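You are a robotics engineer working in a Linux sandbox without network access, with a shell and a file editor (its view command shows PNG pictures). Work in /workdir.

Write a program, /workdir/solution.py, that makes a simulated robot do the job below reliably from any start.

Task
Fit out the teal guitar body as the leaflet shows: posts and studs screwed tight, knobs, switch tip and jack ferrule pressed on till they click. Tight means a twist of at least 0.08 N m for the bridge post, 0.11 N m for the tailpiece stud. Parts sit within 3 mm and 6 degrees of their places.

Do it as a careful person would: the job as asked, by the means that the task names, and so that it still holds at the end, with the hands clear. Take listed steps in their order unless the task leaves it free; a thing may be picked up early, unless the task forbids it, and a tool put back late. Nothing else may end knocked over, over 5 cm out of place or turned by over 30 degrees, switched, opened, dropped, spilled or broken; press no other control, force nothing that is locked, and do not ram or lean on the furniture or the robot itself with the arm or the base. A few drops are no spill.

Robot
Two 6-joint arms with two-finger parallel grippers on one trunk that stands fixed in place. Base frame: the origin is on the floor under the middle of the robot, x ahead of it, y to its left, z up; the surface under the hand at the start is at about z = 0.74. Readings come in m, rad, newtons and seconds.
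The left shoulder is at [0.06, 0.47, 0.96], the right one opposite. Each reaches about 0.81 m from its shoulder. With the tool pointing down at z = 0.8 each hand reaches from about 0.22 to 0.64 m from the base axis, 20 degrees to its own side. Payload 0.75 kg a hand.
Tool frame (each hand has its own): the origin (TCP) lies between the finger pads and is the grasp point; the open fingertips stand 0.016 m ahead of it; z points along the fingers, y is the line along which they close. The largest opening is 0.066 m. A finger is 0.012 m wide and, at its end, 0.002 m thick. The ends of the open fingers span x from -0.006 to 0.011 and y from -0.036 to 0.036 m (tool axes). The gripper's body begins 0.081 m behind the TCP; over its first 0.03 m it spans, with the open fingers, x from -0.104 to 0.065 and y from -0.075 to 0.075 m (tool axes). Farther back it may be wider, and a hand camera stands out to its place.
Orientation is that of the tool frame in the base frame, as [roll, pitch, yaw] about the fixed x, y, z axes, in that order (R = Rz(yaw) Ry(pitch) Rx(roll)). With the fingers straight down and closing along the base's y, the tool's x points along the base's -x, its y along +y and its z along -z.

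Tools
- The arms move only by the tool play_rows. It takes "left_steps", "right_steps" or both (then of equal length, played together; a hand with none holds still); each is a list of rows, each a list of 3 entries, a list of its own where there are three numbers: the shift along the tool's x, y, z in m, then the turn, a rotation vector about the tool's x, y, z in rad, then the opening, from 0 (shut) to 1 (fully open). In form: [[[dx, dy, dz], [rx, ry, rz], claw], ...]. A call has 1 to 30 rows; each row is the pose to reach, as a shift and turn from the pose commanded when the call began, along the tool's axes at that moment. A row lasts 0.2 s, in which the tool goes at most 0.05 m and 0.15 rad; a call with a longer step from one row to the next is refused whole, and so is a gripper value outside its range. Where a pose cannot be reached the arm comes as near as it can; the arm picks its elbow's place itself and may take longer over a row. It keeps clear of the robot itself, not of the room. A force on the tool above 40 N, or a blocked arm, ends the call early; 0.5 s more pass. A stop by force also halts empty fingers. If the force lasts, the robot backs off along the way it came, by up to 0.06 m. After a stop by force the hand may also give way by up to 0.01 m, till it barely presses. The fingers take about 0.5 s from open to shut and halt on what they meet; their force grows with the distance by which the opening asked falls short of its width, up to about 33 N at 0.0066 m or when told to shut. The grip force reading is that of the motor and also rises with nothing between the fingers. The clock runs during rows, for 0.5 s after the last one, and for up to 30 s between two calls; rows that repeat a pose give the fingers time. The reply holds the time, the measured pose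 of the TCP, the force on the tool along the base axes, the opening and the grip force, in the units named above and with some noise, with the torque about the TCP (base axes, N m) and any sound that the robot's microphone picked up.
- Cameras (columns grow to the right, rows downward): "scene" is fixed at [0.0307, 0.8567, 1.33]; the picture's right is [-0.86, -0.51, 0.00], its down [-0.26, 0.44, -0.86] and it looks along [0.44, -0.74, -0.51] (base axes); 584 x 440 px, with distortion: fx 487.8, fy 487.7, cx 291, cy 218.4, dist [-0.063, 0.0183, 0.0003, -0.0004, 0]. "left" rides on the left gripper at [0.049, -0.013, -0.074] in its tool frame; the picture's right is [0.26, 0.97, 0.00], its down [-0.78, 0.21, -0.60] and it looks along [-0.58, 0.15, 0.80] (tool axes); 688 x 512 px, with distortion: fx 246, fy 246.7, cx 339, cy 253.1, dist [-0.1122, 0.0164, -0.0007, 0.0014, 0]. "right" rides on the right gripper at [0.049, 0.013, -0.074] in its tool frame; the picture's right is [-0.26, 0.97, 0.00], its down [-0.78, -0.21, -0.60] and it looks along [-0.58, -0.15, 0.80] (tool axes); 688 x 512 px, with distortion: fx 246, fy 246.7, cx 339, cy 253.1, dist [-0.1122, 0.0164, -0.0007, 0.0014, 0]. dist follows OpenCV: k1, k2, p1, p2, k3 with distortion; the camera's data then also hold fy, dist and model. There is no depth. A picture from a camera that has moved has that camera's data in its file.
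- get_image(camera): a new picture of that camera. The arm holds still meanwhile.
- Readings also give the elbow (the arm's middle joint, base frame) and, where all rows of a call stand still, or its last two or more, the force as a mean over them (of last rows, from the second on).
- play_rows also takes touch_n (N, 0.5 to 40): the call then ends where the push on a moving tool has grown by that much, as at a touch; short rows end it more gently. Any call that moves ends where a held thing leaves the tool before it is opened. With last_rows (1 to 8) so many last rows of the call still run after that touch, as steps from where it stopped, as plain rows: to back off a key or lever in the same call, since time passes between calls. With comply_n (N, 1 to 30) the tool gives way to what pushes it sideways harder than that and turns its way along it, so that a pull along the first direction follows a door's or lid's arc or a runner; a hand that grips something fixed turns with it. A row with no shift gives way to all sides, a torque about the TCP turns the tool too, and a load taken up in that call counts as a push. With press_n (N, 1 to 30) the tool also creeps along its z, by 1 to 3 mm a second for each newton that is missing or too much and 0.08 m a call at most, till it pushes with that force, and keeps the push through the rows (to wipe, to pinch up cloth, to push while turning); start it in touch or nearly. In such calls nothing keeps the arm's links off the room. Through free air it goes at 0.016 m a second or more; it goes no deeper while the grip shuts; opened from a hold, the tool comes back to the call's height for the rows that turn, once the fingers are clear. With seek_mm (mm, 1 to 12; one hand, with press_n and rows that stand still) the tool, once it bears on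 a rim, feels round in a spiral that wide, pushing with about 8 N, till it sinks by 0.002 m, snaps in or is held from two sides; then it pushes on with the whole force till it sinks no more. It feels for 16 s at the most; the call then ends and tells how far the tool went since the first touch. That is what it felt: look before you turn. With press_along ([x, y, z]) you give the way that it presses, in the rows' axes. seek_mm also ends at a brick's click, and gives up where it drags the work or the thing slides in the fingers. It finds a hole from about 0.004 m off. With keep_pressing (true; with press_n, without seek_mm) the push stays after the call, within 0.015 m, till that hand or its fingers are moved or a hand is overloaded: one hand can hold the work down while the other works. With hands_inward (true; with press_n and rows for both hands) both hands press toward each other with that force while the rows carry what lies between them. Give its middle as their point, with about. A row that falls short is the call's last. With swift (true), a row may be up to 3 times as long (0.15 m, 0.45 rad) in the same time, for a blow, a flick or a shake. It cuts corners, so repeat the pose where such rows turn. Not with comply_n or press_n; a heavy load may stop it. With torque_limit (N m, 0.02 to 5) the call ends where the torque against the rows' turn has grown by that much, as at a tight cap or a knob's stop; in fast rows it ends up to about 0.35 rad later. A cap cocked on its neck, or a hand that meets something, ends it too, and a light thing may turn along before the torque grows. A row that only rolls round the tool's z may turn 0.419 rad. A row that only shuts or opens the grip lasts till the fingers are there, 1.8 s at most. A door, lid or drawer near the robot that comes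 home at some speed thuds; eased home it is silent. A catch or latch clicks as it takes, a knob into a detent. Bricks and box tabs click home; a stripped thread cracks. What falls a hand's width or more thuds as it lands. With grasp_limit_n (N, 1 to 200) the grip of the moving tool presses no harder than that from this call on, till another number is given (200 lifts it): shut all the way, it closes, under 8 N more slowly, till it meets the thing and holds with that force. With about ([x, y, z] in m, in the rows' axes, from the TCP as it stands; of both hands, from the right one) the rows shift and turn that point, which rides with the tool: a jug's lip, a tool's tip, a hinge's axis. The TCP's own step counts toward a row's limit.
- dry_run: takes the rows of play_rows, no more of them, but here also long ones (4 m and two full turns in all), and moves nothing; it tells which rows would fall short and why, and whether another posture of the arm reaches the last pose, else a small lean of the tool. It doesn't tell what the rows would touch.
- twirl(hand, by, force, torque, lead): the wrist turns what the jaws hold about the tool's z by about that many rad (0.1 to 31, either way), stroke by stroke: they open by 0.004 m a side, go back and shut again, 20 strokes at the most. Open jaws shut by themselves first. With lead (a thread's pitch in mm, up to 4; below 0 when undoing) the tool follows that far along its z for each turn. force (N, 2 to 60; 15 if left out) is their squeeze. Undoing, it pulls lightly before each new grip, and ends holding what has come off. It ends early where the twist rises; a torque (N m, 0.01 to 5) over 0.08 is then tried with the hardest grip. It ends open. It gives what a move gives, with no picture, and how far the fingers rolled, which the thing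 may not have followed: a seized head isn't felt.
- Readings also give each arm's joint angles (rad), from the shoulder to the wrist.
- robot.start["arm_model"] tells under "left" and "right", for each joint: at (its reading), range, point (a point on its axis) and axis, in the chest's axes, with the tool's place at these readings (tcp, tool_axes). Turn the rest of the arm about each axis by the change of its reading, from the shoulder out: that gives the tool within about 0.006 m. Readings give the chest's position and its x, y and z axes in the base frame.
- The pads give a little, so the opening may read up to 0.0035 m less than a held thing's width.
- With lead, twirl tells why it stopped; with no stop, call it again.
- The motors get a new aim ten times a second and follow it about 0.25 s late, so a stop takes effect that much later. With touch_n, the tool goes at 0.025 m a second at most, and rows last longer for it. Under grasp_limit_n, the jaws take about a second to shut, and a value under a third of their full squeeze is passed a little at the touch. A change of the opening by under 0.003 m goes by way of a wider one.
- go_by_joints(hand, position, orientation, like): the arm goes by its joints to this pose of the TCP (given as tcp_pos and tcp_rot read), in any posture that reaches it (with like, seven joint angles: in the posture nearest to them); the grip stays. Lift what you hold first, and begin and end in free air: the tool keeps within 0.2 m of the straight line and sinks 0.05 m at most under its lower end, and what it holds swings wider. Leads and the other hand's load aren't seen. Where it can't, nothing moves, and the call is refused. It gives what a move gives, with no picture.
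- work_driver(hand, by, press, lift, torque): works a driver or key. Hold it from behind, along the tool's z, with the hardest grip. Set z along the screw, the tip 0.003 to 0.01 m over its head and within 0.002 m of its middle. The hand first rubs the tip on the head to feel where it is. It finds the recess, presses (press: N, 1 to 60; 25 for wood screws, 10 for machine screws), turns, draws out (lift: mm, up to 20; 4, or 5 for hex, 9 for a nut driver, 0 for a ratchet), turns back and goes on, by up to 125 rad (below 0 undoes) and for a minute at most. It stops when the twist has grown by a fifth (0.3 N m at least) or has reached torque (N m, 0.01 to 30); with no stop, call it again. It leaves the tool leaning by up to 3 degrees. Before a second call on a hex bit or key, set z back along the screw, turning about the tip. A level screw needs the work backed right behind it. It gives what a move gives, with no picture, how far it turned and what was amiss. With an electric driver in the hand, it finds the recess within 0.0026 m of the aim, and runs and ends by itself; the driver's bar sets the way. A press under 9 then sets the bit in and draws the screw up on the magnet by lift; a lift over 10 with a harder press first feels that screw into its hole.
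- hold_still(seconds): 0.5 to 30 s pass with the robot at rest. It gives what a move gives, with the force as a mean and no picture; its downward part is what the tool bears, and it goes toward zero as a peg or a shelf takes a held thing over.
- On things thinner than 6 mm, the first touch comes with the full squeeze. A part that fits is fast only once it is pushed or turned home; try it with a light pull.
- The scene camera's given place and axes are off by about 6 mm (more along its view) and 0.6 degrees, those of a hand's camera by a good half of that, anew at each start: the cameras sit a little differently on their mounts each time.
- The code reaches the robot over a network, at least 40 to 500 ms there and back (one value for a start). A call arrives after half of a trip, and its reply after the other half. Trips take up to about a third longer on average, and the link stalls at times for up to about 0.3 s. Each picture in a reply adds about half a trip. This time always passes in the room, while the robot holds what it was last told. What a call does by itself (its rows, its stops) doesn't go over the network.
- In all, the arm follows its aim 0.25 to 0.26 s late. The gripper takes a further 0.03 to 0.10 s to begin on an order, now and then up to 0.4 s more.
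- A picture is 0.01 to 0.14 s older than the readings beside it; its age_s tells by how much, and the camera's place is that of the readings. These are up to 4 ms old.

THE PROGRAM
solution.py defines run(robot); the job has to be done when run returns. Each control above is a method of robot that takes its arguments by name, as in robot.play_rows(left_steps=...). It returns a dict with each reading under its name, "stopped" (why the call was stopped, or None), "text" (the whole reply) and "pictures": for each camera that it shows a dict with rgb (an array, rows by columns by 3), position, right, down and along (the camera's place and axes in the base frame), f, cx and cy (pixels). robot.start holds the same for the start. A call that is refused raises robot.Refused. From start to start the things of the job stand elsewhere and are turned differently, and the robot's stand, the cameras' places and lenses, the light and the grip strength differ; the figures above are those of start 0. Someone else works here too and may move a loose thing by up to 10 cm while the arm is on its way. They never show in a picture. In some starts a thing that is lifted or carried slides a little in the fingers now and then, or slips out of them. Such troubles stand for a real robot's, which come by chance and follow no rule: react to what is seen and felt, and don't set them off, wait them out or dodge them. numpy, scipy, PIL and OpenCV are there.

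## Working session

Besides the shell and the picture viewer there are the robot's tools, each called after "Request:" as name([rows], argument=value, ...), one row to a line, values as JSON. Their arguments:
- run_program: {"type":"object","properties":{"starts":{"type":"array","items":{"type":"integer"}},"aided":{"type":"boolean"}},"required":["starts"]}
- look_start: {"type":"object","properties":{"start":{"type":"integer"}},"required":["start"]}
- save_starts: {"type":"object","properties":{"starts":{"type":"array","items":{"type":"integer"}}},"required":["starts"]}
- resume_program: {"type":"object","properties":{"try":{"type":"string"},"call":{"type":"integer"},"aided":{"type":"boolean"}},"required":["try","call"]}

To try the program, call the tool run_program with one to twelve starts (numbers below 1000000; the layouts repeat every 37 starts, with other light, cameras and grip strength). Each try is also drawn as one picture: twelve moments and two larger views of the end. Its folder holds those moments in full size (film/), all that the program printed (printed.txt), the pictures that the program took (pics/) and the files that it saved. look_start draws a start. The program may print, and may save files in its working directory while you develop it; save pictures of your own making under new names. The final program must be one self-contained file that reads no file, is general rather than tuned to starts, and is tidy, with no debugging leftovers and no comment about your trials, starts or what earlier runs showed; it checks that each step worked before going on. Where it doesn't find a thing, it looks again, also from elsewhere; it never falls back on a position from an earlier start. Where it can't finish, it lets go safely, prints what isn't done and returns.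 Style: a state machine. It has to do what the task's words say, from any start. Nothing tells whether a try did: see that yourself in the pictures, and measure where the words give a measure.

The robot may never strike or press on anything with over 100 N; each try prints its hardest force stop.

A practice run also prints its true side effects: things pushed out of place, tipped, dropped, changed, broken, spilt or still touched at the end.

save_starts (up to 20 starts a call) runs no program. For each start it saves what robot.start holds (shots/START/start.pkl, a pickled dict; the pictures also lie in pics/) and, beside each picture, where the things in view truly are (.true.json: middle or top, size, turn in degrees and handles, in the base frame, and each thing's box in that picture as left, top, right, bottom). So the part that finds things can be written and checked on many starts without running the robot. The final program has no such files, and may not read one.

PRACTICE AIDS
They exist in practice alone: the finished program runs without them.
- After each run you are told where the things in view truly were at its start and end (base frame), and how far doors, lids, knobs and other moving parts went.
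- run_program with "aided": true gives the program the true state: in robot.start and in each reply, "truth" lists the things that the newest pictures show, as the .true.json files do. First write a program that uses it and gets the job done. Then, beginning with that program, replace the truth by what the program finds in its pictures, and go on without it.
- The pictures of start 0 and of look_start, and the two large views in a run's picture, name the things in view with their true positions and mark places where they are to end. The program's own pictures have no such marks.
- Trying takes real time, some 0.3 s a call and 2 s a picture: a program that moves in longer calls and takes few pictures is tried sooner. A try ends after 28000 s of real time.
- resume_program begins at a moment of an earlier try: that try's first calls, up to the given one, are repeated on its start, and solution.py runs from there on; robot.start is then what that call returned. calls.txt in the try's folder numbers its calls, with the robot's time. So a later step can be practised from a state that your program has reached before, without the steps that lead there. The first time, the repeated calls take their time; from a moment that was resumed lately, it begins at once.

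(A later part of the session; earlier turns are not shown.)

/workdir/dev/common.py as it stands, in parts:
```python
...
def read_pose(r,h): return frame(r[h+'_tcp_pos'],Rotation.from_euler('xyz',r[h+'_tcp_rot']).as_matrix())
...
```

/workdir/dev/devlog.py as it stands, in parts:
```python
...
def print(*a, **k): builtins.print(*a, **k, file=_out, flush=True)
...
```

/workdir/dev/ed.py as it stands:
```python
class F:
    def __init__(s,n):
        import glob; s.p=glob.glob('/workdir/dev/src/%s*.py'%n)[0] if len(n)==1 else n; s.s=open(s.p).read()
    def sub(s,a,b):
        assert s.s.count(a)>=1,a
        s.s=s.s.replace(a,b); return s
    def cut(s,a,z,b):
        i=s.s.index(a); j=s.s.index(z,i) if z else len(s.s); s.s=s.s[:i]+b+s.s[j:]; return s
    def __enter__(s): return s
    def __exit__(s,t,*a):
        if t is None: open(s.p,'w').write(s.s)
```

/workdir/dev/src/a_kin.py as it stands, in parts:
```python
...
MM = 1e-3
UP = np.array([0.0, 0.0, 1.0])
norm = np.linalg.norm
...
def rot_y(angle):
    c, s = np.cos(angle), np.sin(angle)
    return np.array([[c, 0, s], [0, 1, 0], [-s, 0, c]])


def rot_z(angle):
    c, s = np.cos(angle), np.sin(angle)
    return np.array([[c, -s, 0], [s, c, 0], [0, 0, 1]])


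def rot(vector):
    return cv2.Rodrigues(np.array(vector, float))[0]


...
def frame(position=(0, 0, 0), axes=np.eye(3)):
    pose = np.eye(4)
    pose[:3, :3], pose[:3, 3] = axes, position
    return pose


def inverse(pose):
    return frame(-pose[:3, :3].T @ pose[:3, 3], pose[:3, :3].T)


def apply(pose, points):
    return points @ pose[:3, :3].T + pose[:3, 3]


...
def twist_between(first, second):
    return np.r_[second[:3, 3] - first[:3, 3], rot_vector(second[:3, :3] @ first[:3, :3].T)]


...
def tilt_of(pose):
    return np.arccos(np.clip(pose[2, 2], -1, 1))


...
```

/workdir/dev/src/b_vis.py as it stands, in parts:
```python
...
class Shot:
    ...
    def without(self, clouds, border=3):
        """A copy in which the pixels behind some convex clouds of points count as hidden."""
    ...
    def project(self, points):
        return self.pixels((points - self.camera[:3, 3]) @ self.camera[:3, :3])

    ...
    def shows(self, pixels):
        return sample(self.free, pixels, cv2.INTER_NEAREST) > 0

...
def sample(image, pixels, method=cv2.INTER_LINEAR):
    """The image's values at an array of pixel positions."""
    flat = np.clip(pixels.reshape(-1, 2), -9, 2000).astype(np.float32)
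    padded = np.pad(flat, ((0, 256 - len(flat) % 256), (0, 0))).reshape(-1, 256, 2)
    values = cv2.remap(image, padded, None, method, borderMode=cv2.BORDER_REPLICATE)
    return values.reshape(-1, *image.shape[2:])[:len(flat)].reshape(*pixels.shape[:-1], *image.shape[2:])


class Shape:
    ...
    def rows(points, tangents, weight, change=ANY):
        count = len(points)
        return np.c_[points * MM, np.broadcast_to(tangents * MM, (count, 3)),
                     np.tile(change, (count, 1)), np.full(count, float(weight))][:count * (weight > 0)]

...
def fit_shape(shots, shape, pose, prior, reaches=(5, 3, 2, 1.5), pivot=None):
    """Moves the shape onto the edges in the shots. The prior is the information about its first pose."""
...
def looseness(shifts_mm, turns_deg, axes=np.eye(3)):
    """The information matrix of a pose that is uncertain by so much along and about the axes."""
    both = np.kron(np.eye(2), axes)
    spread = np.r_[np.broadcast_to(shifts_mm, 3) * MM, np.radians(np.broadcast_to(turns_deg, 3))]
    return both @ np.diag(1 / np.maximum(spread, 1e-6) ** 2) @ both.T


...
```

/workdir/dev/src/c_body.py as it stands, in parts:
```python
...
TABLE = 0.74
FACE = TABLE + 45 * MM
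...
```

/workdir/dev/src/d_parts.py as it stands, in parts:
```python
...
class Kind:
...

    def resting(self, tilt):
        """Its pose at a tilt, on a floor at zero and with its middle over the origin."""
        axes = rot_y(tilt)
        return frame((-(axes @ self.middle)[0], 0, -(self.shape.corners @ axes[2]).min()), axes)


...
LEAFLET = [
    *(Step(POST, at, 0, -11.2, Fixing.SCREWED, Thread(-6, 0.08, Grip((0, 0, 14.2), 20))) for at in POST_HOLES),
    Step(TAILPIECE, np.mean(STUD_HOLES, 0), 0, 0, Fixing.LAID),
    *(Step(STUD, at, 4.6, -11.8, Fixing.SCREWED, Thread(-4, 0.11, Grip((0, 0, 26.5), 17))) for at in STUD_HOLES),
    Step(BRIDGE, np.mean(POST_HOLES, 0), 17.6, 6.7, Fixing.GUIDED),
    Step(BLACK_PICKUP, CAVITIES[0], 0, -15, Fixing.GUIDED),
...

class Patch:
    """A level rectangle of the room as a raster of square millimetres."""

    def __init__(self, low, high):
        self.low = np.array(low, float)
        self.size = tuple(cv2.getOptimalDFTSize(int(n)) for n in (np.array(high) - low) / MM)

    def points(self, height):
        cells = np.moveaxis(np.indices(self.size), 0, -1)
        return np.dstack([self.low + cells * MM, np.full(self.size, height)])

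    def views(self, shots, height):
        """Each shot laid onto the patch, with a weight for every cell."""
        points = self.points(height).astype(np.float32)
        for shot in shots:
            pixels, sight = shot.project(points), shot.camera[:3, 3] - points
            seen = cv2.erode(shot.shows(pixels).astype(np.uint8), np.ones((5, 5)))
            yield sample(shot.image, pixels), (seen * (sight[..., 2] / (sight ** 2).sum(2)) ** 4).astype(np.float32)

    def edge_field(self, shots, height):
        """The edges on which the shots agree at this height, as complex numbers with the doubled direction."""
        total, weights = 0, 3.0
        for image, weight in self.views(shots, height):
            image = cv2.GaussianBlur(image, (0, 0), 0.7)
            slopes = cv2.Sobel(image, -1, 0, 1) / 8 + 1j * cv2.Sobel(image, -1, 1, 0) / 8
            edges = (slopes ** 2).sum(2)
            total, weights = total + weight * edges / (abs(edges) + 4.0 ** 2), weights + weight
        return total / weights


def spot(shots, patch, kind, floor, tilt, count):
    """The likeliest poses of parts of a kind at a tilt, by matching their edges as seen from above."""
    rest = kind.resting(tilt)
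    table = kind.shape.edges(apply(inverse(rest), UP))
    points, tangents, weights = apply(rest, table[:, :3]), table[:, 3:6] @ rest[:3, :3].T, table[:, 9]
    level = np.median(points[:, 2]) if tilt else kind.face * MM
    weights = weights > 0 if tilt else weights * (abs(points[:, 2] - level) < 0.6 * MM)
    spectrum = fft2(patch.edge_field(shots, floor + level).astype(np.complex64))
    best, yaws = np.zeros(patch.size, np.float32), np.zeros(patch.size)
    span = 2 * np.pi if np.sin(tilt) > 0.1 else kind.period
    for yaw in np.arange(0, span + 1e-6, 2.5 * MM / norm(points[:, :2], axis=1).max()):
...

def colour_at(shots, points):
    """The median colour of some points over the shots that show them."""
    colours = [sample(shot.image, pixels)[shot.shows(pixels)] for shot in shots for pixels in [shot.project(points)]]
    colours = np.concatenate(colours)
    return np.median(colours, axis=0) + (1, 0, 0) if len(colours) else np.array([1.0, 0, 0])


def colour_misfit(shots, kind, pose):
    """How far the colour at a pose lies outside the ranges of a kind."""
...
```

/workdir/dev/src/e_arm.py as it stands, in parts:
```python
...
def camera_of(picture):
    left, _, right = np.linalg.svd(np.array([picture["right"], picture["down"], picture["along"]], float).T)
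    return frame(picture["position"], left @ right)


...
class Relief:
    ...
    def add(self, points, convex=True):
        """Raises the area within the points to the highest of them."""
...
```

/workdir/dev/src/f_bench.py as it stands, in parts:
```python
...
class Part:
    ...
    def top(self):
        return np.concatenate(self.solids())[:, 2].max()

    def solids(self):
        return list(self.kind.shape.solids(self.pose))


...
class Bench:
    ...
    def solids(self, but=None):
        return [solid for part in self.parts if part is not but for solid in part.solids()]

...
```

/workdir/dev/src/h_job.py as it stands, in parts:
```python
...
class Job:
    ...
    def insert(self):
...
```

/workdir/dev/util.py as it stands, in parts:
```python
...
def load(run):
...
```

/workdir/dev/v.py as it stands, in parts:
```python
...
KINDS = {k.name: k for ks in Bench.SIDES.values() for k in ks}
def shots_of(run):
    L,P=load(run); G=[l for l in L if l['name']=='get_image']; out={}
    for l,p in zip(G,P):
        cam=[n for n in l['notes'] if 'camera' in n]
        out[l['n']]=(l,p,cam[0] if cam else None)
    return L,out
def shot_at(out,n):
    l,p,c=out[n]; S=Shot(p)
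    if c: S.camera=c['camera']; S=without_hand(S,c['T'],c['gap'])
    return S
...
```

View /workdir/runs/018_start2/film.png

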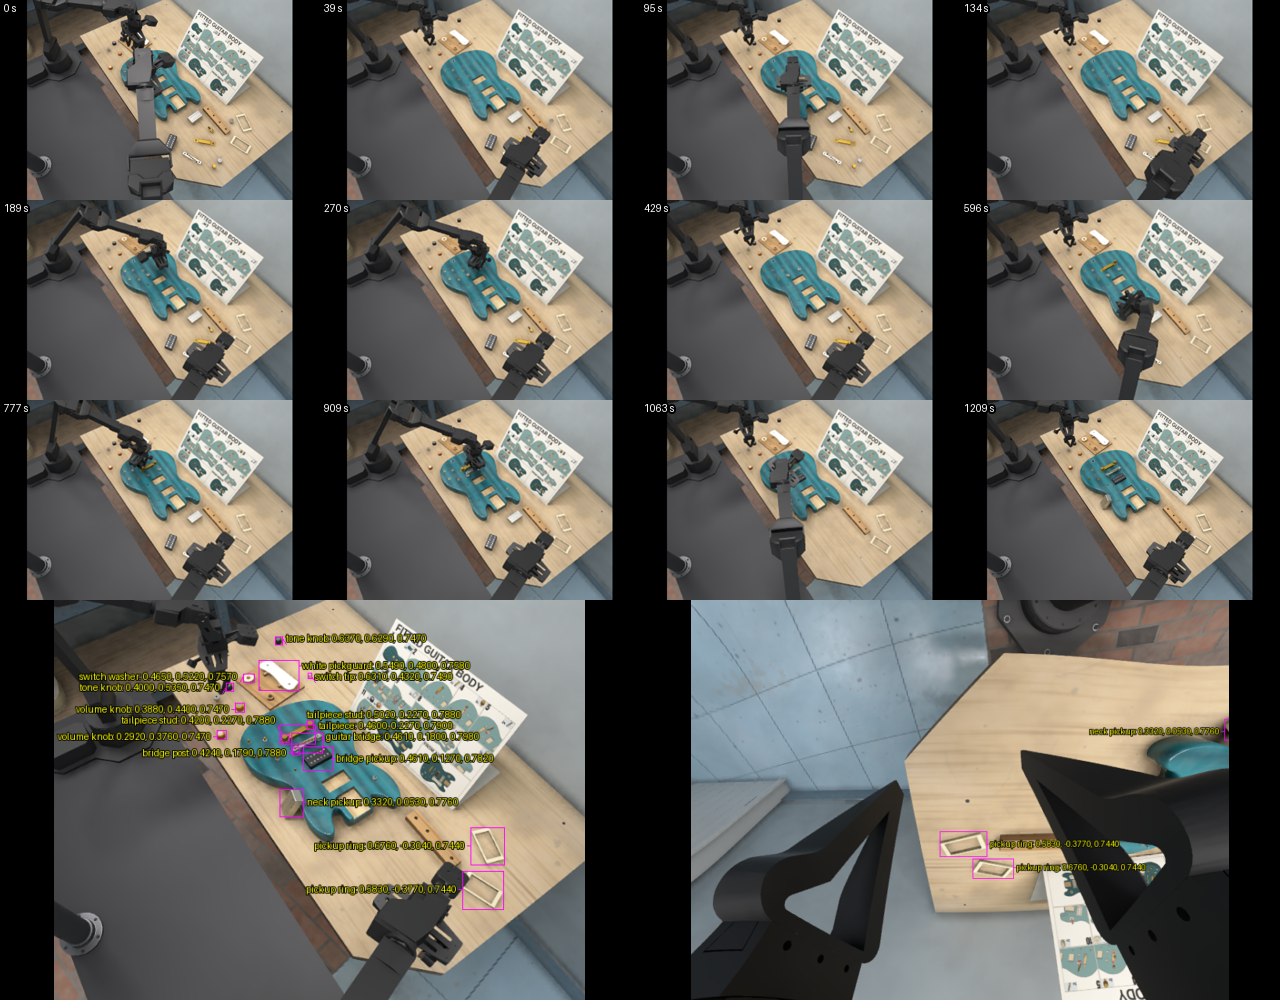

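```bash
cd /workdir/dev && grep -c "left the tool" /workdir/runs/*/out.txt /workdir/runs/*/printed.txt | grep -v ":0"; for d in /workdir/runs/01[3-8]*; do echo -n "$(basename $d):$(grep -c ' CARRY' $d/out.txt) "; done; echo; grep -h "inspect" /workdir/runs/01[78]*/out.txt | python3 -c "
import sys,re
import numpy as np
A=np.array([[float(x) for x in re.findall(r'-?[\d.]+',l)] for l in sys.stdin]); print(len(A)); np.set_printoptions(suppress=True); print(A[(abs(A[:,:3]).max(1)>2.2)|(abs(A[:,4])>2)])"; sed -n '612,615p' /workdir/runs/018_start2/calls.txt | cut -c1-250; cat common.py util.py; python3 v.py 018_start2 588,591,594,614 1 2 0 plain; cp /tmp/a.png /tmp/b.png;  python3 v.py 018_start8 328,330,368,378 1 2 0 plain
```

```text
/workdir/runs/015_start3/out.txt:2
/workdir/runs/015_start5/out.txt:2
/workdir/runs/016_start5/out.txt:1
/workdir/runs/017_start1/out.txt:1
/workdir/runs/018_start2/out.txt:1
013_start1:16 013_start2:7 013_start3:6 013_start5:2 013_start8:1 014_start1:10 014_start3:10 014_start5:6 014_start8:1 015_start3:2 015_start5:4 016_start5:8 017_start1:9 017_start3:25 017_start4:28 018_start1:24 018_start2:17 018_start6:0 018_start8:6 
134
[[-2.3 -0.2  3.2 -0.  -0.2  0.6]
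 [-0.9  1.   1.4 -1.7 -3.4  0.2]
 [-1.5 -0.1  0.2  0.2 -4.8  0.1]
 [-2.   0.1  2.8 -0.1 -3.6  3.7]
 [ 0.4  1.3  8.5 -1.5 -0.6 -3.1]
 [-1.9 -0.2  2.6 -0.5 -2.6  0.1]
 [-1.2  0.1  2.8  0.  -3.2  0.3]
 [-1.9 -0.4  0.7  0.  -4.2  0.1]
 [ 0.2  1.6  1.6 -2.4  3.2 -0.8]
 [-1.4  0.1 -0.5  0.2 -2.6  0.1]
 [ 1.1 -0.   0.4  0.3  3.  -0.6]
 [ 0.3  0.1 -0.2  0.   4.2 -0. ]
 [-1.5 -0.2  1.1  0.1 -3.8 -0.1]
 [-0.2 -0.1 -2.3  0.1 -2.7 -0. ]
 [-0.8  0.  -1.4  0.1 -2.8 -0. ]
 [ 0.6 -0.4  1.5  0.2  3.4  0. ]
 [-0.7  0.3 -1.3 -0.1 -3.5 -0. ]
 [-0.6  0.1 -1.  -0.4 -2.3  0.1]
 [ 0.5 -0.1 -3.1  1.   1.6  0.1]
 [ 0.8 -0.  -2.8 -0.2 -0.1 -0.1]
 [-1.7 -0.5  3.2 -0.   0.1 -0.6]
 [ 0.3  0.1 -2.6 -0.  -2.4  0.1]
 [ 0.5  0.3 -0.9 -0.1  4.5  0.2]
 [-2.4 -0.4 -0.2  0.3 -5.  -0.3]
 [-1.2 -0.1 -2.9  0.1 -2.2  0.1]
 [-0.4  0.1  2.5 -0.2 -1.3  0. ]
 [-2.  -0.5  0.4 -0.  -3.3  0.6]
 [-0.7  0.2  4.4 -0.6  2.4 -0.3]
 [-2.  -0.6  1.8  0.1 -4.6 -0.3]]
612 1059.5 s play_rows
613 1060.5 s go_by_joints
614 1060.6 s get_image
615 1062.6 s play_rows
import glob
from util import *
for f in sorted(glob.glob('/workdir/dev/src/*.py')): exec(compile(open(f).read(),f,'exec'))
np.set_printoptions(linewidth=200,suppress=True,precision=2)
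def read_pose(r,h): return frame(r[h+'_tcp_pos'],Rotation.from_euler('xyz',r[h+'_tcp_rot']).as_matrix())
def draw(shot,items,scale=2,crop=None,mask=False):
    im=shot.rgb.copy()
    if mask: im[shot.free==0]=im[shot.free==0]//2+np.array([60,0,0],np.uint8)
    x0,y0=0,0
    if crop is not None:
        x0,y0,x1,y1=[int(v) for v in crop]; im=np.pad(im,((400,400),(400,400),(0,0)))[y0+400:y1+400,x0+400:x1+400]
    im=np.ascontiguousarray(cv2.resize(im,None,fx=scale,fy=scale,interpolation=cv2.INTER_CUBIC))
    for k,(shape,pose) in enumerate(items):
        for u,v in visible_edges(shot,shape,pose)[1]:
            cv2.circle(im,(int(round(((u-x0+.5)*scale-.5)*16)),int(round(((v-y0+.5)*scale-.5)*16))),10 if scale>1.5 else 4,[(255,0,0),(0,255,0),(255,0,255),(0,0,255)][k%4],-1,cv2.LINE_AA,4)
    return im
def blank_fingers(S,T,g): S.free=without_hand(S,T,g).free
import numpy as np, cv2, pickle, json
def K(p): return np.array([[p['f'],0,p['cx']],[0,p.get('fy',p['f']),p['cy']],[0,0,1.]])
def Rc(p): return np.stack([p['right'],p['down'],p['along']],1).astype(float)
def ray(p,uv):
    n=cv2.undistortPointsIter(np.array(uv,float).reshape(-1,1,2),K(p),np.array(p['dist'],float),None,None,(3,50,1e-9)).reshape(-1,2)
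    return np.c_[n,np.ones(len(n))]@Rc(p).T
def onz(p,uv,z):
    d=ray(p,uv); c=np.array(p['position']); return c+d*((z-c[2])/d[:,2])[:,None]
def sheet(ims,path='/tmp/a.png',cols=3,scale=1.,labels=None):
    out=[]
    for i,im in enumerate(ims):
        im=np.ascontiguousarray(cv2.resize(im,None,fx=scale,fy=scale,interpolation=cv2.INTER_CUBIC if scale>=1 else cv2.INTER_AREA))
        if im.ndim==2: im=cv2.cvtColor(im,cv2.COLOR_GRAY2RGB)
        if labels is not None:
            cv2.putText(im,str(labels[i]),(3,14),0,0.5,(0,0,0),3); cv2.putText(im,str(labels[i]),(3,14),0,0.5,(255,255,0),1)
        out.append(im)
    H=max(o.shape[0] for o in out); W=max(o.shape[1] for o in out)
    out=[np.pad(o,((0,H-o.shape[0]),(0,W-o.shape[1]),(0,0))) for o in out]
    while len(out)%cols: out.append(np.zeros_like(out[0]))
    cv2.imwrite(path,np.vstack([np.hstack(out[i:i+cols]) for i in range(0,len(out),cols)])[:,:,::-1])
import glob, os
def load(run):
    d=glob.glob('/workdir/runs/'+run)[0]
    L=pickle.load(open(d+'/log.pkl','rb'))
    fs=sorted((f for f in glob.glob(d+'/pics/*.png') if not os.path.basename(f).startswith('000_')),key=lambda f:int(os.path.basename(f).split('_')[0]))
    G=[l for l in L if l['name']=='get_image']; P=[]
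    fs=fs[len(fs)-len(G):] if L[0].get("n",1)>1 else fs
    for l,f in zip(G,fs):
        P.append(dict(list(l['reply']['pictures'].values())[0],rgb=np.ascontiguousarray(cv2.imread(f)[:,:,::-1]),hand=l['args']['camera'],before=l['before'],tag=l['tag'],truth=l['reply'].get('truth'),file=f))
    return L,P
```

View /tmp/b.png

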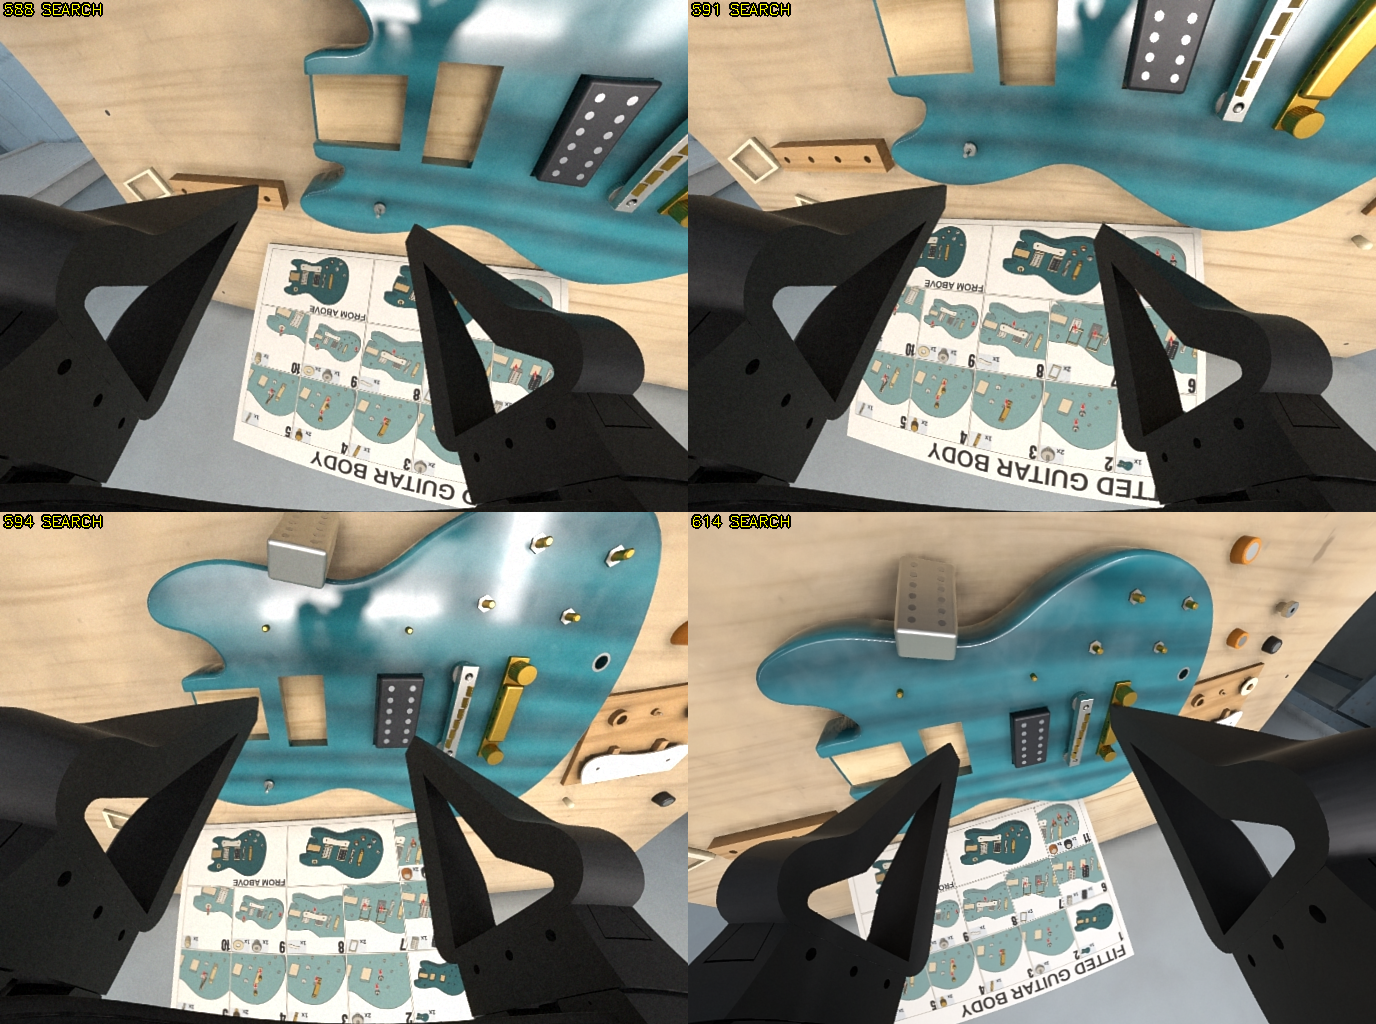

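View /tmp/a.png

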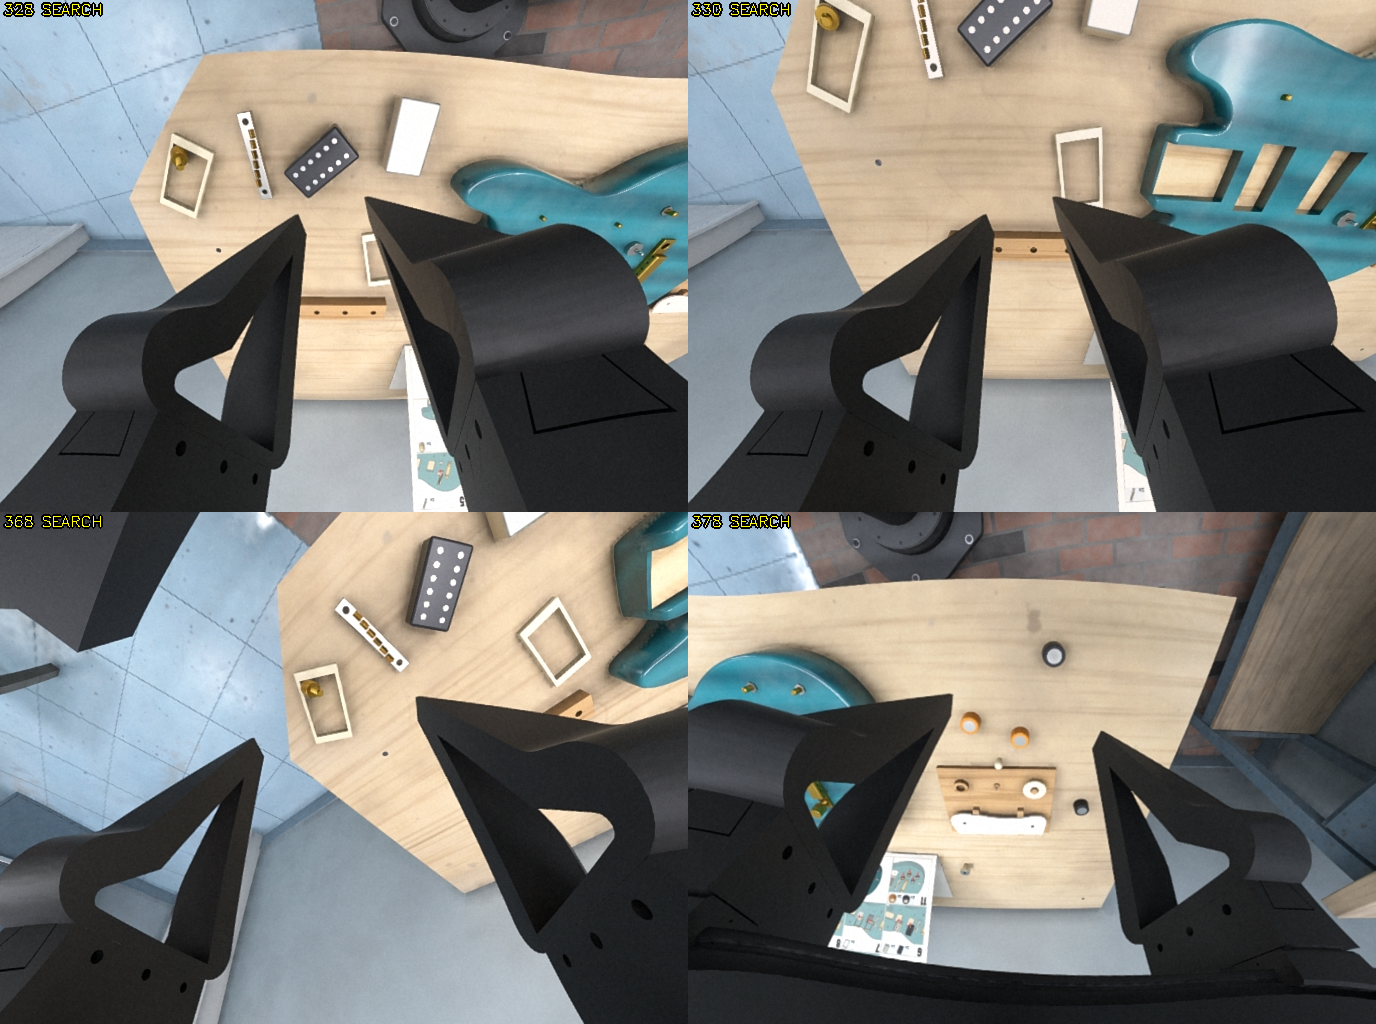

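```bash
cd /workdir/dev && cp -r src old/src_018 && cat > off.py <<'EOF'
# offline helpers: job_at(run, call), shots(run, calls)
import io, zlib, time
from v import *
import common
class Up(pickle.Unpickler):
    def persistent_load(s, p): return {'k': lambda v: KINDS[v], 's': lambda v: LEAFLET[v], 'r': lambda v: None, 'n': lambda v: None, 'c': lambda v: getattr(common, v)}[p[0]](p[1])
def job_at(run, call):
    S = pickle.load(open(glob.glob('/workdir/runs/' + run)[0] + '/snaps.pkl', 'rb')); n = max(k for k in S if k <= call)
    return Up(io.BytesIO(zlib.decompress(S[n][1]))).load()
_c = {}
def shots(run, a, b):
    if run not in _c: _c.clear(); _c[run] = shots_of(run)
    L, out = _c[run]
    return [shot_at(out, n) for n in sorted(out) if a < n <= b and out[n][2]]
def truths(run, a, b, name):
    L, out = _c[run]; name = {'amber knob': 'volume knob', 'black knob': 'tone knob', 'bridge': 'guitar bridge', 'silver pickup': 'neck pickup', 'black pickup': 'bridge pickup', 'pickguard': 'white pickguard'}.get(name, name); T = {}
    for l in L:
        if a < l['n'] <= b:
            for t in l['reply'].get('truth') or []:
                if t['name'] == name: T[tuple(np.round(t['centre'], 2))] = t
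    return list(T.values())
EOF
python3 - <<'EOF'
from off import *
S=shots('018_start2',584,614)
print(truths('018_start2',584,614,'silver pickup'))
L=_c=None
import off
L,out=off._c['018_start2']
for l in L:
    if 609<=l['n']<=615 and l['name']!='get_image': print(l['n'],l['name'],l['reply']['time'],l['reply']['right_tcp_pos'],l['reply']['right_joint angles'],l['args'].get('position'),l['reply']['stopped'])
print(out[614][1]['position'],out[614][1]['age_s'], out[614][0]['reply'].keys())
j=job_at('018_start2',604); a=j.bench.arms[1]
for n in (608,611,614):
    l=out[n][0]; print(n, (inverse(read_pose(l['before'],'right'))@camera_of(out[n][1]))[:3,3]*1e3)
EOF
```

```text
[{'name': 'neck pickup', 'centre': [0.332, 0.053, 0.776], 'size': [0.038, 0.07, 0.025], 'yaw': 76.0, 'tilt': 60, 'foot_top_z': [0.739, 0.812]}]
609 play_rows 1056.8 [0.4107, -0.0159, 0.9145] [0.927, 0.841, 0.0, 0.737, -0.038, 1.513, 0.723] None None
610 go_by_joints 1058.2 [0.4643, 0.0537, 0.9122] [0.927, 0.876, 0.0, 0.754, -0.049, 1.025, 0.735] [0.46609042504169335, 0.0548287612069016, 0.9179760930951559] None
612 play_rows 1059.5 [0.4639, 0.054, 0.9119] [0.927, 0.874, 0.0, 0.757, -0.047, 1.021, 0.735] None None
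613 go_by_joints 1060.5 [0.3593, 0.0779, 0.9099] [1.084, 0.855, 0.0, 0.754, -0.045, 1.234, 0.873] [0.3669615452349809, 0.0782763704155019, 0.9409398519044513] None
615 play_rows 1062.6 [0.3606, 0.0777, 0.9123] [1.082, 0.85, 0.0, 0.757, -0.045, 1.229, 0.874] None None
[0.3  0.06 0.97] 0.025 dict_keys(['stopped', 'text', 'taken', 'truth', 'pictures'])
608 [ 47.85  12.8  -73.24]
611 [ 48.65  13.3  -73.41]
614 [ 44.78  10.33 -72.88]
```

```bash
cd /workdir/dev && python3 - <<'EOF'
from common import *
R={}
for d in sorted(glob.glob('/workdir/runs/01[78]*')):
    L=pickle.load(open(d+'/log.pkl','rb')); rows={'left':[],'right':[]}
    for p,l in zip(L,L[1:]):
        if l['name']=='get_image':
            h=l['args']['camera']; rows[h].append((p['name'],(inverse(read_pose(l['before'],h))@camera_of(l['reply']['pictures'][h]))[:3,3]*1e3))
    for h,r in rows.items():
        m=np.median([x for _,x in r],0)
        for n,x in r: R.setdefault(n,[]).append(norm(x-m))
for n,v in R.items(): print(n,len(v),np.percentile(v,[25,50,75,90,97,100]))
EOF
```

```text
go_by_joints 224 [0.29 0.46 0.62 0.9  1.51 4.77]
play_rows 378 [0.32 0.48 0.74 1.05 1.38 1.95]
```

```bash
cd /workdir/dev && python3 - <<'EOF'
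from common import *
d='/workdir/runs/018_start1'
L=pickle.load(open(d+'/log.pkl','rb')); k=0
for p,l in zip(L,L[1:]):
    if l['name']=='get_image' and l['args']['camera']=='left':
        h='left'; P=l['reply']['pictures'][h]; M=inverse(read_pose(l['before'],h))@camera_of(P)
        if k==0: M0=M; print(P['position'].tolist(),P['right'].tolist(), l['reply']['taken'], l['before']['time'])
        k+=1
        if k<24: print(l['n'],p['name'],l['tag'],twist_between(M0,M)*1e3,round(P['age_s'],2))
EOF
```

```text
[0.4503, 0.4006, 0.995] [-0.004, 1.0, 0.0018]  3.3
3 go_by_joints SURVEY [0. 0. 0. 0. 0. 0.] 0.11
5 go_by_joints SURVEY [-0.02  0.25 -0.68  0.86  0.23  1.05] 0.12
7 go_by_joints SURVEY [-0.78  0.34 -0.71 -0.88  0.55  0.54] 0.11
9 go_by_joints SURVEY [-0.21  0.43 -0.6   1.58  1.94  0.16] 0.13
11 go_by_joints SURVEY [ 0.1   0.24 -0.57  1.71  0.12  1.8 ] 0.11
13 go_by_joints SURVEY [-0.4   0.12 -0.78  0.97  0.45  0.98] 0.13
15 go_by_joints SURVEY [-0.4   0.21 -0.74  1.15  0.67  2.12] 0.12
17 go_by_joints SURVEY [-0.16 -0.22 -0.47 -0.52 -1.54  0.16] 0.13
82 play_rows REACH_SCREW [ 0.15  1.11 -0.39  2.4   2.2   1.6 ] 0.11
139 play_rows VERIFY [ 0.28  1.   -0.5   3.01  4.03  0.48] 0.12
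141 play_rows REACH_SCREW [ 0.27  0.85 -0.4   2.87  2.51  0.47] 0.11
179 play_rows VERIFY [ 0.06  0.99 -0.54  1.66  2.82  1.8 ] 0.14
199 play_rows APPROACH [-1.06  0.5  -0.16 -0.68  0.63  0.68] 0.12
206 play_rows CARRY [0.34 0.14 0.28 0.96 1.22 1.12] 0.13
214 play_rows VERIFY [-0.08  0.15 -0.31  1.08  0.29  2.12] 0.13
237 play_rows APPROACH [-0.21  0.09 -0.46 -0.34  0.93 -0.13] 0.11
244 play_rows CARRY [ 0.01 -0.18 -0.48  1.43  0.05  1.37] 0.11
253 play_rows VERIFY [ 0.14 -0.07 -0.59  0.33  0.55  0.02] 0.12
276 play_rows REACH_SCREW [ 0.27  1.13 -0.34  2.52  3.73  1.78] 0.14
329 play_rows VERIFY [-0.11  1.1  -0.45  3.68  4.21  1.53] 0.12
331 play_rows REACH_SCREW [ 0.25  1.17 -0.11  3.06  2.22  0.92] 0.14
366 play_rows VERIFY [ 0.12  0.93 -0.36  2.81  2.97  0.91] 0.11
387 play_rows APPROACH [-0.23  0.29 -0.42 -0.58  1.35 -0.16] 0.14
```

```bash
cd /workdir/dev && cat > /tmp/e.py <<'EOF'
import sys; sys.path.insert(0,'/workdir/dev')
from ed import F
with F('d') as f:
    f.cut('class Patch:','def colour_at','''class Patch:
    """A level rectangle of the room as a raster."""

    def __init__(self, low, high, cell=MM):
        self.low, self.cell = np.array(low, float), cell
        self.size = tuple(cv2.getOptimalDFTSize(int(n)) for n in ((np.array(high) - low) / cell).round(3))

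    def spectrum(self, shots, height):
        """The transform of the edges on which the shots agree at a height, as complex numbers of doubled direction."""
        cells = np.moveaxis(np.indices(self.size), 0, -1)
        points = np.dstack([self.low + cells * self.cell, np.full(self.size, height)]).astype(np.float32)
        total, weights = 0, 3.0
        for shot in shots:
            pixels, sight = shot.project(points), shot.camera[:3, 3] - points
            seen = cv2.erode(shot.shows(pixels).astype(np.uint8), np.ones((3, 3)))
            weight = seen * (sight[..., 2] / (sight ** 2).sum(2)) ** 4
            image = cv2.GaussianBlur(sample(shot.image, pixels), (0, 0), 0.7)
            edges = ((cv2.Sobel(image, -1, 0, 1) / 8 + 1j * cv2.Sobel(image, -1, 1, 0) / 8) ** 2).sum(2)
            total, weights = total + weight * edges / (abs(edges) + 4.0 ** 2), weights + weight
        return fft2((total / weights).astype(np.complex64))

    def matches(self, spectra, points, tangents, weights, span):
        """For each turn of some edges, as seen from above, the map of how well they match."""
        for yaw in np.arange(0, span + 1e-6, 2.5 * self.cell / norm(points[:, :2], axis=1).max()):
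            cells = (points @ rot_z(yaw).T / self.cell).round().astype(int)
            normals = (tangents[:, 1] - 1j * tangents[:, 0]) * np.exp(1j * yaw)
            template = np.zeros(self.size, np.complex64)
            np.add.at(template, (cells[:, 0], cells[:, 1]), weights * normals ** 2 / (abs(normals) + 1e-9))
            yield yaw, ifft2(spectra * fft2(template).conj()).real / np.float32(weights @ abs(normals))

    def peaks(self, scores, count):
        """The cells and places of the highest peaks of a map."""
        cells = np.argwhere((scores == cv2.dilate(scores, np.ones((13, 13)))) & (scores > 0.08))
        cells = sorted(map(tuple, cells), key=lambda cell: -scores[cell])[:count]
        return [(cell, self.low + np.array(cell) * self.cell) for cell in cells]


def spot_upright(shots, patch, kind, floor):
    """The likeliest poses of parts of a kind that stand on a floor."""
    table = kind.shape.edges(UP)
    weights = table[:, 9] * (abs(table[:, 2] / MM - kind.face) < 0.6)
    spectrum = patch.spectrum(shots, floor + kind.face * MM)
    best, yaws = np.zeros(patch.size, np.float32), np.zeros(patch.size)
    for yaw, scores in patch.matches(spectrum, table[:, :3], table[:, 3:6], weights, kind.period):
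        yaws[scores > best], best = yaw, np.maximum(best, scores)
    return [frame((*place, floor), rot_z(yaws[cell])) for cell, place in patch.peaks(best, 4 if kind.period else 8)]


def spot_fallen(shots, kind):
    """Likely poses of a part that may lie anyhow, best first: its looks from all sides are matched under each camera."""
    cell = np.clip(kind.radius / 18, MM, 3 * MM)
    views = [(shot, Patch(shot.camera[:2, 3] - 0.12, shot.camera[:2, 3] + 0.12, cell), level)
             for shot in shots for level in np.linspace(TABLE, FACE, 3) + kind.height / 2]
    spectra, guesses = np.array([patch.spectrum([shot], level) for shot, patch, level in views]), []
    for attitude in kind.attitudes():
        table = kind.shape.edges(kind.middle + attitude[2])
        points, tangents = (table[:, :3] - kind.middle) @ attitude.T, table[:, 3:6] @ attitude.T
        best, yaws = np.zeros(spectra.shape, np.float32), np.zeros(spectra.shape, np.float32)
        for yaw, scores in views[0][1].matches(spectra, points, tangents, np.sqrt(table[:, 9]), 2 * np.pi):
            yaws[scores > best], best = yaw, np.maximum(best, scores)
        for (shot, patch, level), scores, turns in zip(views, best, yaws):
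            for cell, place in patch.peaks(scores, 2):
                sight = shot.camera[:3, 3] - (*place, level)
                axes = rot(np.cross(UP, sight / norm(sight))) @ rot_z(turns[cell]) @ attitude
                guesses.append((scores[cell], frame((*place, level), axes) @ frame(-kind.middle)))
    return [pose for _, pose in sorted(guesses, key=lambda guess: -guess[0])]


''')
    f.sub('''    def resting(self, tilt):''','''    def attitudes(self):
        """Turns that bring each of its distinct sides to the top."""
        for tilt in np.radians(np.arange(0, 181, 15)):
            count = 2 * round(np.sin(tilt) * self.period / np.radians(30))
            for turn in np.linspace(0, self.period, max(1, count), endpoint=False):
                yield rot_y(tilt) @ rot_z(turn)

    def resting(self, tilt):''')
EOF
python3 /tmp/e.py; cat > t1.py <<'EOF'
from off import *
CASES=[('018_start2',604,614,'silver pickup'),('018_start2',614,625,'silver pickup'),('018_start8',365,374,'tailpiece stud'),('018_start2',318,330,'tailpiece stud'),('018_start6',26,34,'bridge post')]
for run,a,b,name in CASES:
    S=shots(run,a,b); k=KINDS[name]; j=job_at(run,b-1 if b>34 else b); T=truths(run,a,b,name); print(run,name,len(S),[(t['centre'],t['tilt']) for t in T],[s.camera[:2,3] for s in S])
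    known=j.bench.solids()
    known=[s for p in j.bench.parts if p.kind is not k or p.step for s in p.solids()]+j.bench.fixtures
    t=time.time(); G=spot_fallen([s.without(known,1) for s in S],k); print(' ',len(G),'%.1fs'%(time.time()-t))
    t=time.time(); R=[]
    for n,g in enumerate(G[:60]):
        f=fit_shape(S,k.shape,g,looseness((4,4,10),10),(6,4,2.5,1.5),apply(g,k.middle)); R.append((f.support,n,f))
    print('  %.1fs'%(time.time()-t))
    for s,n,f in sorted(R,key=lambda r:-r[0])[:8]: print('   %.2f #%d len %d'%(s,n,f.length),apply(f.pose,k.middle)*1e3,'tilt %.0f'%np.degrees(tilt_of(f.pose)),'col %.2f'%colour_misfit(S,k,f.pose))
EOF
python3 t1.py
```

```text
018_start2 silver pickup 3 [([0.332, 0.053, 0.776], 60)] [array([ 0.35, -0.01]), array([0.38, 0.04]), array([0.29, 0.07])]
  1692 7.0s
  1.5s
   0.54 #36 len 263 [496.4   52.73 754.59] tilt 65 col 0.14
   0.53 #3 len 310 [461.84  49.9  779.06] tilt 171 col 0.15
   0.52 #29 len 350 [459.26  49.27 777.45] tilt 179 col 0.14
   0.52 #5 len 312 [461.44  49.99 779.38] tilt 172 col 0.14
   0.51 #24 len 381 [359.56  52.99 765.07] tilt 106 col 0.00
   0.50 #59 len 691 [464.51  59.08 771.32] tilt 81 col 0.14
   0.49 #48 len 420 [461.58  49.59 784.72] tilt 157 col 0.14
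   0.49 #26 len 301 [463.65  48.48 769.33] tilt 173 col 0.14
018_start2 silver pickup 3 [([0.332, 0.053, 0.776], 60)] [array([0.35, 0.2 ]), array([0.4 , 0.27]), array([0.3 , 0.29])]
  1692 8.0s
  2.1s
   0.48 #14 len 512 [449.76 194.54 806.8 ] tilt 83 col 0.00
   0.47 #1 len 524 [458.04 210.79 781.09] tilt 110 col 0.00
   0.45 #12 len 395 [441.15 205.52 767.87] tilt 108 col 0.00
   0.45 #38 len 488 [459.67 331.96 795.92] tilt 69 col 0.00
   0.44 #49 len 539 [456.92 210.59 781.52] tilt 110 col 0.00
   0.43 #10 len 578 [455.77 210.56 782.57] tilt 111 col 0.00
   0.43 #46 len 471 [474.46 357.05 798.32] tilt 115 col 0.13
   0.41 #51 len 511 [457.31 209.94 781.04] tilt 109 col 0.00
018_start8 tailpiece stud 4 [([0.503, 0.076, 0.796], 0), ([0.339, -0.522, 0.757], 147)] [array([ 0.29, -0.44]), array([ 0.4 , -0.45]), array([ 0.52, -0.45]), array([ 0.59, -0.45])]
  312 7.0s
  1.3s
   0.69 #16 len 208 [ 333.53 -525.79  759.08] tilt 149 col 0.00
   0.68 #20 len 210 [ 333.58 -525.81  758.63] tilt 148 col 0.00
   0.65 #7 len 210 [ 333.58 -525.57  759.67] tilt 148 col 0.00
   0.65 #42 len 219 [ 334.21 -525.22  760.55] tilt 144 col 0.00
   0.60 #15 len 183 [ 333.68 -526.16  760.22] tilt 22 col 0.00
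   0.56 #6 len 185 [ 336.14 -528.89  751.4 ] tilt 18 col 0.00
   0.56 #0 len 192 [ 332.76 -526.81  757.06] tilt 157 col 0.00
   0.55 #1 len 182 [ 332.57 -527.82  754.46] tilt 19 col 0.00
018_start2 tailpiece stud 5 [([0.503, 0.227, 0.796], 0), ([0.515, -0.238, 0.749], 90)] [array([ 0.27, -0.36]), array([ 0.38, -0.36]), array([ 0.51, -0.36]), array([ 0.57, -0.37]), array([ 0.51, -0.33])]
  390 8.8s
  1.6s
   0.49 #27 len 135 [ 249.83 -332.92  820.22] tilt 14 col 0.14
   0.48 #48 len 192 [ 239.75 -335.41  807.91] tilt 95 col 0.13
   0.48 #28 len 137 [ 244.88 -325.29  782.85] tilt 32 col 0.13
   0.47 #19 len 433 [ 521.43 -245.02  754.03] tilt 144 col 0.00
   0.45 #46 len 106 [ 244.41 -322.78  769.99] tilt 13 col 0.14
   0.45 #18 len 135 [ 249.52 -332.38  818.62] tilt 16 col 0.14
   0.43 #58 len 178 [ 240.72 -336.5   817.88] tilt 37 col 0.18
   0.43 #55 len 484 [ 521.49 -235.87  754.09] tilt 118 col 0.00
018_start6 bridge post 4 [([0.336, -0.45, 0.754], 0), ([0.652, -0.249, 0.75], 126)] [array([ 0.27, -0.36]), array([ 0.39, -0.36]), array([ 0.51, -0.36]), array([ 0.58, -0.36])]
  312 5.4s
  1.6s
   0.82 #37 len 150 [ 334.78 -452.47  756.5 ] tilt 4 col 0.00
   0.81 #16 len 151 [ 334.81 -452.34  756.66] tilt 4 col 0.00
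   0.70 #53 len 167 [ 650.06 -254.41  752.8 ] tilt 126 col 0.00
   0.68 #3 len 106 [ 334.91 -451.97  766.04] tilt 167 col 0.00
   0.65 #14 len 100 [ 335.23 -452.72  765.27] tilt 173 col 0.00
   0.64 #56 len 148 [ 335.95 -453.47  754.13] tilt 15 col 0.00
   0.62 #15 len 118 [ 330.33 -445.74  773.09] tilt 12 col 0.00
   0.62 #39 len 229 [ 652.14 -253.79  749.8 ] tilt 27 col 0.02
```

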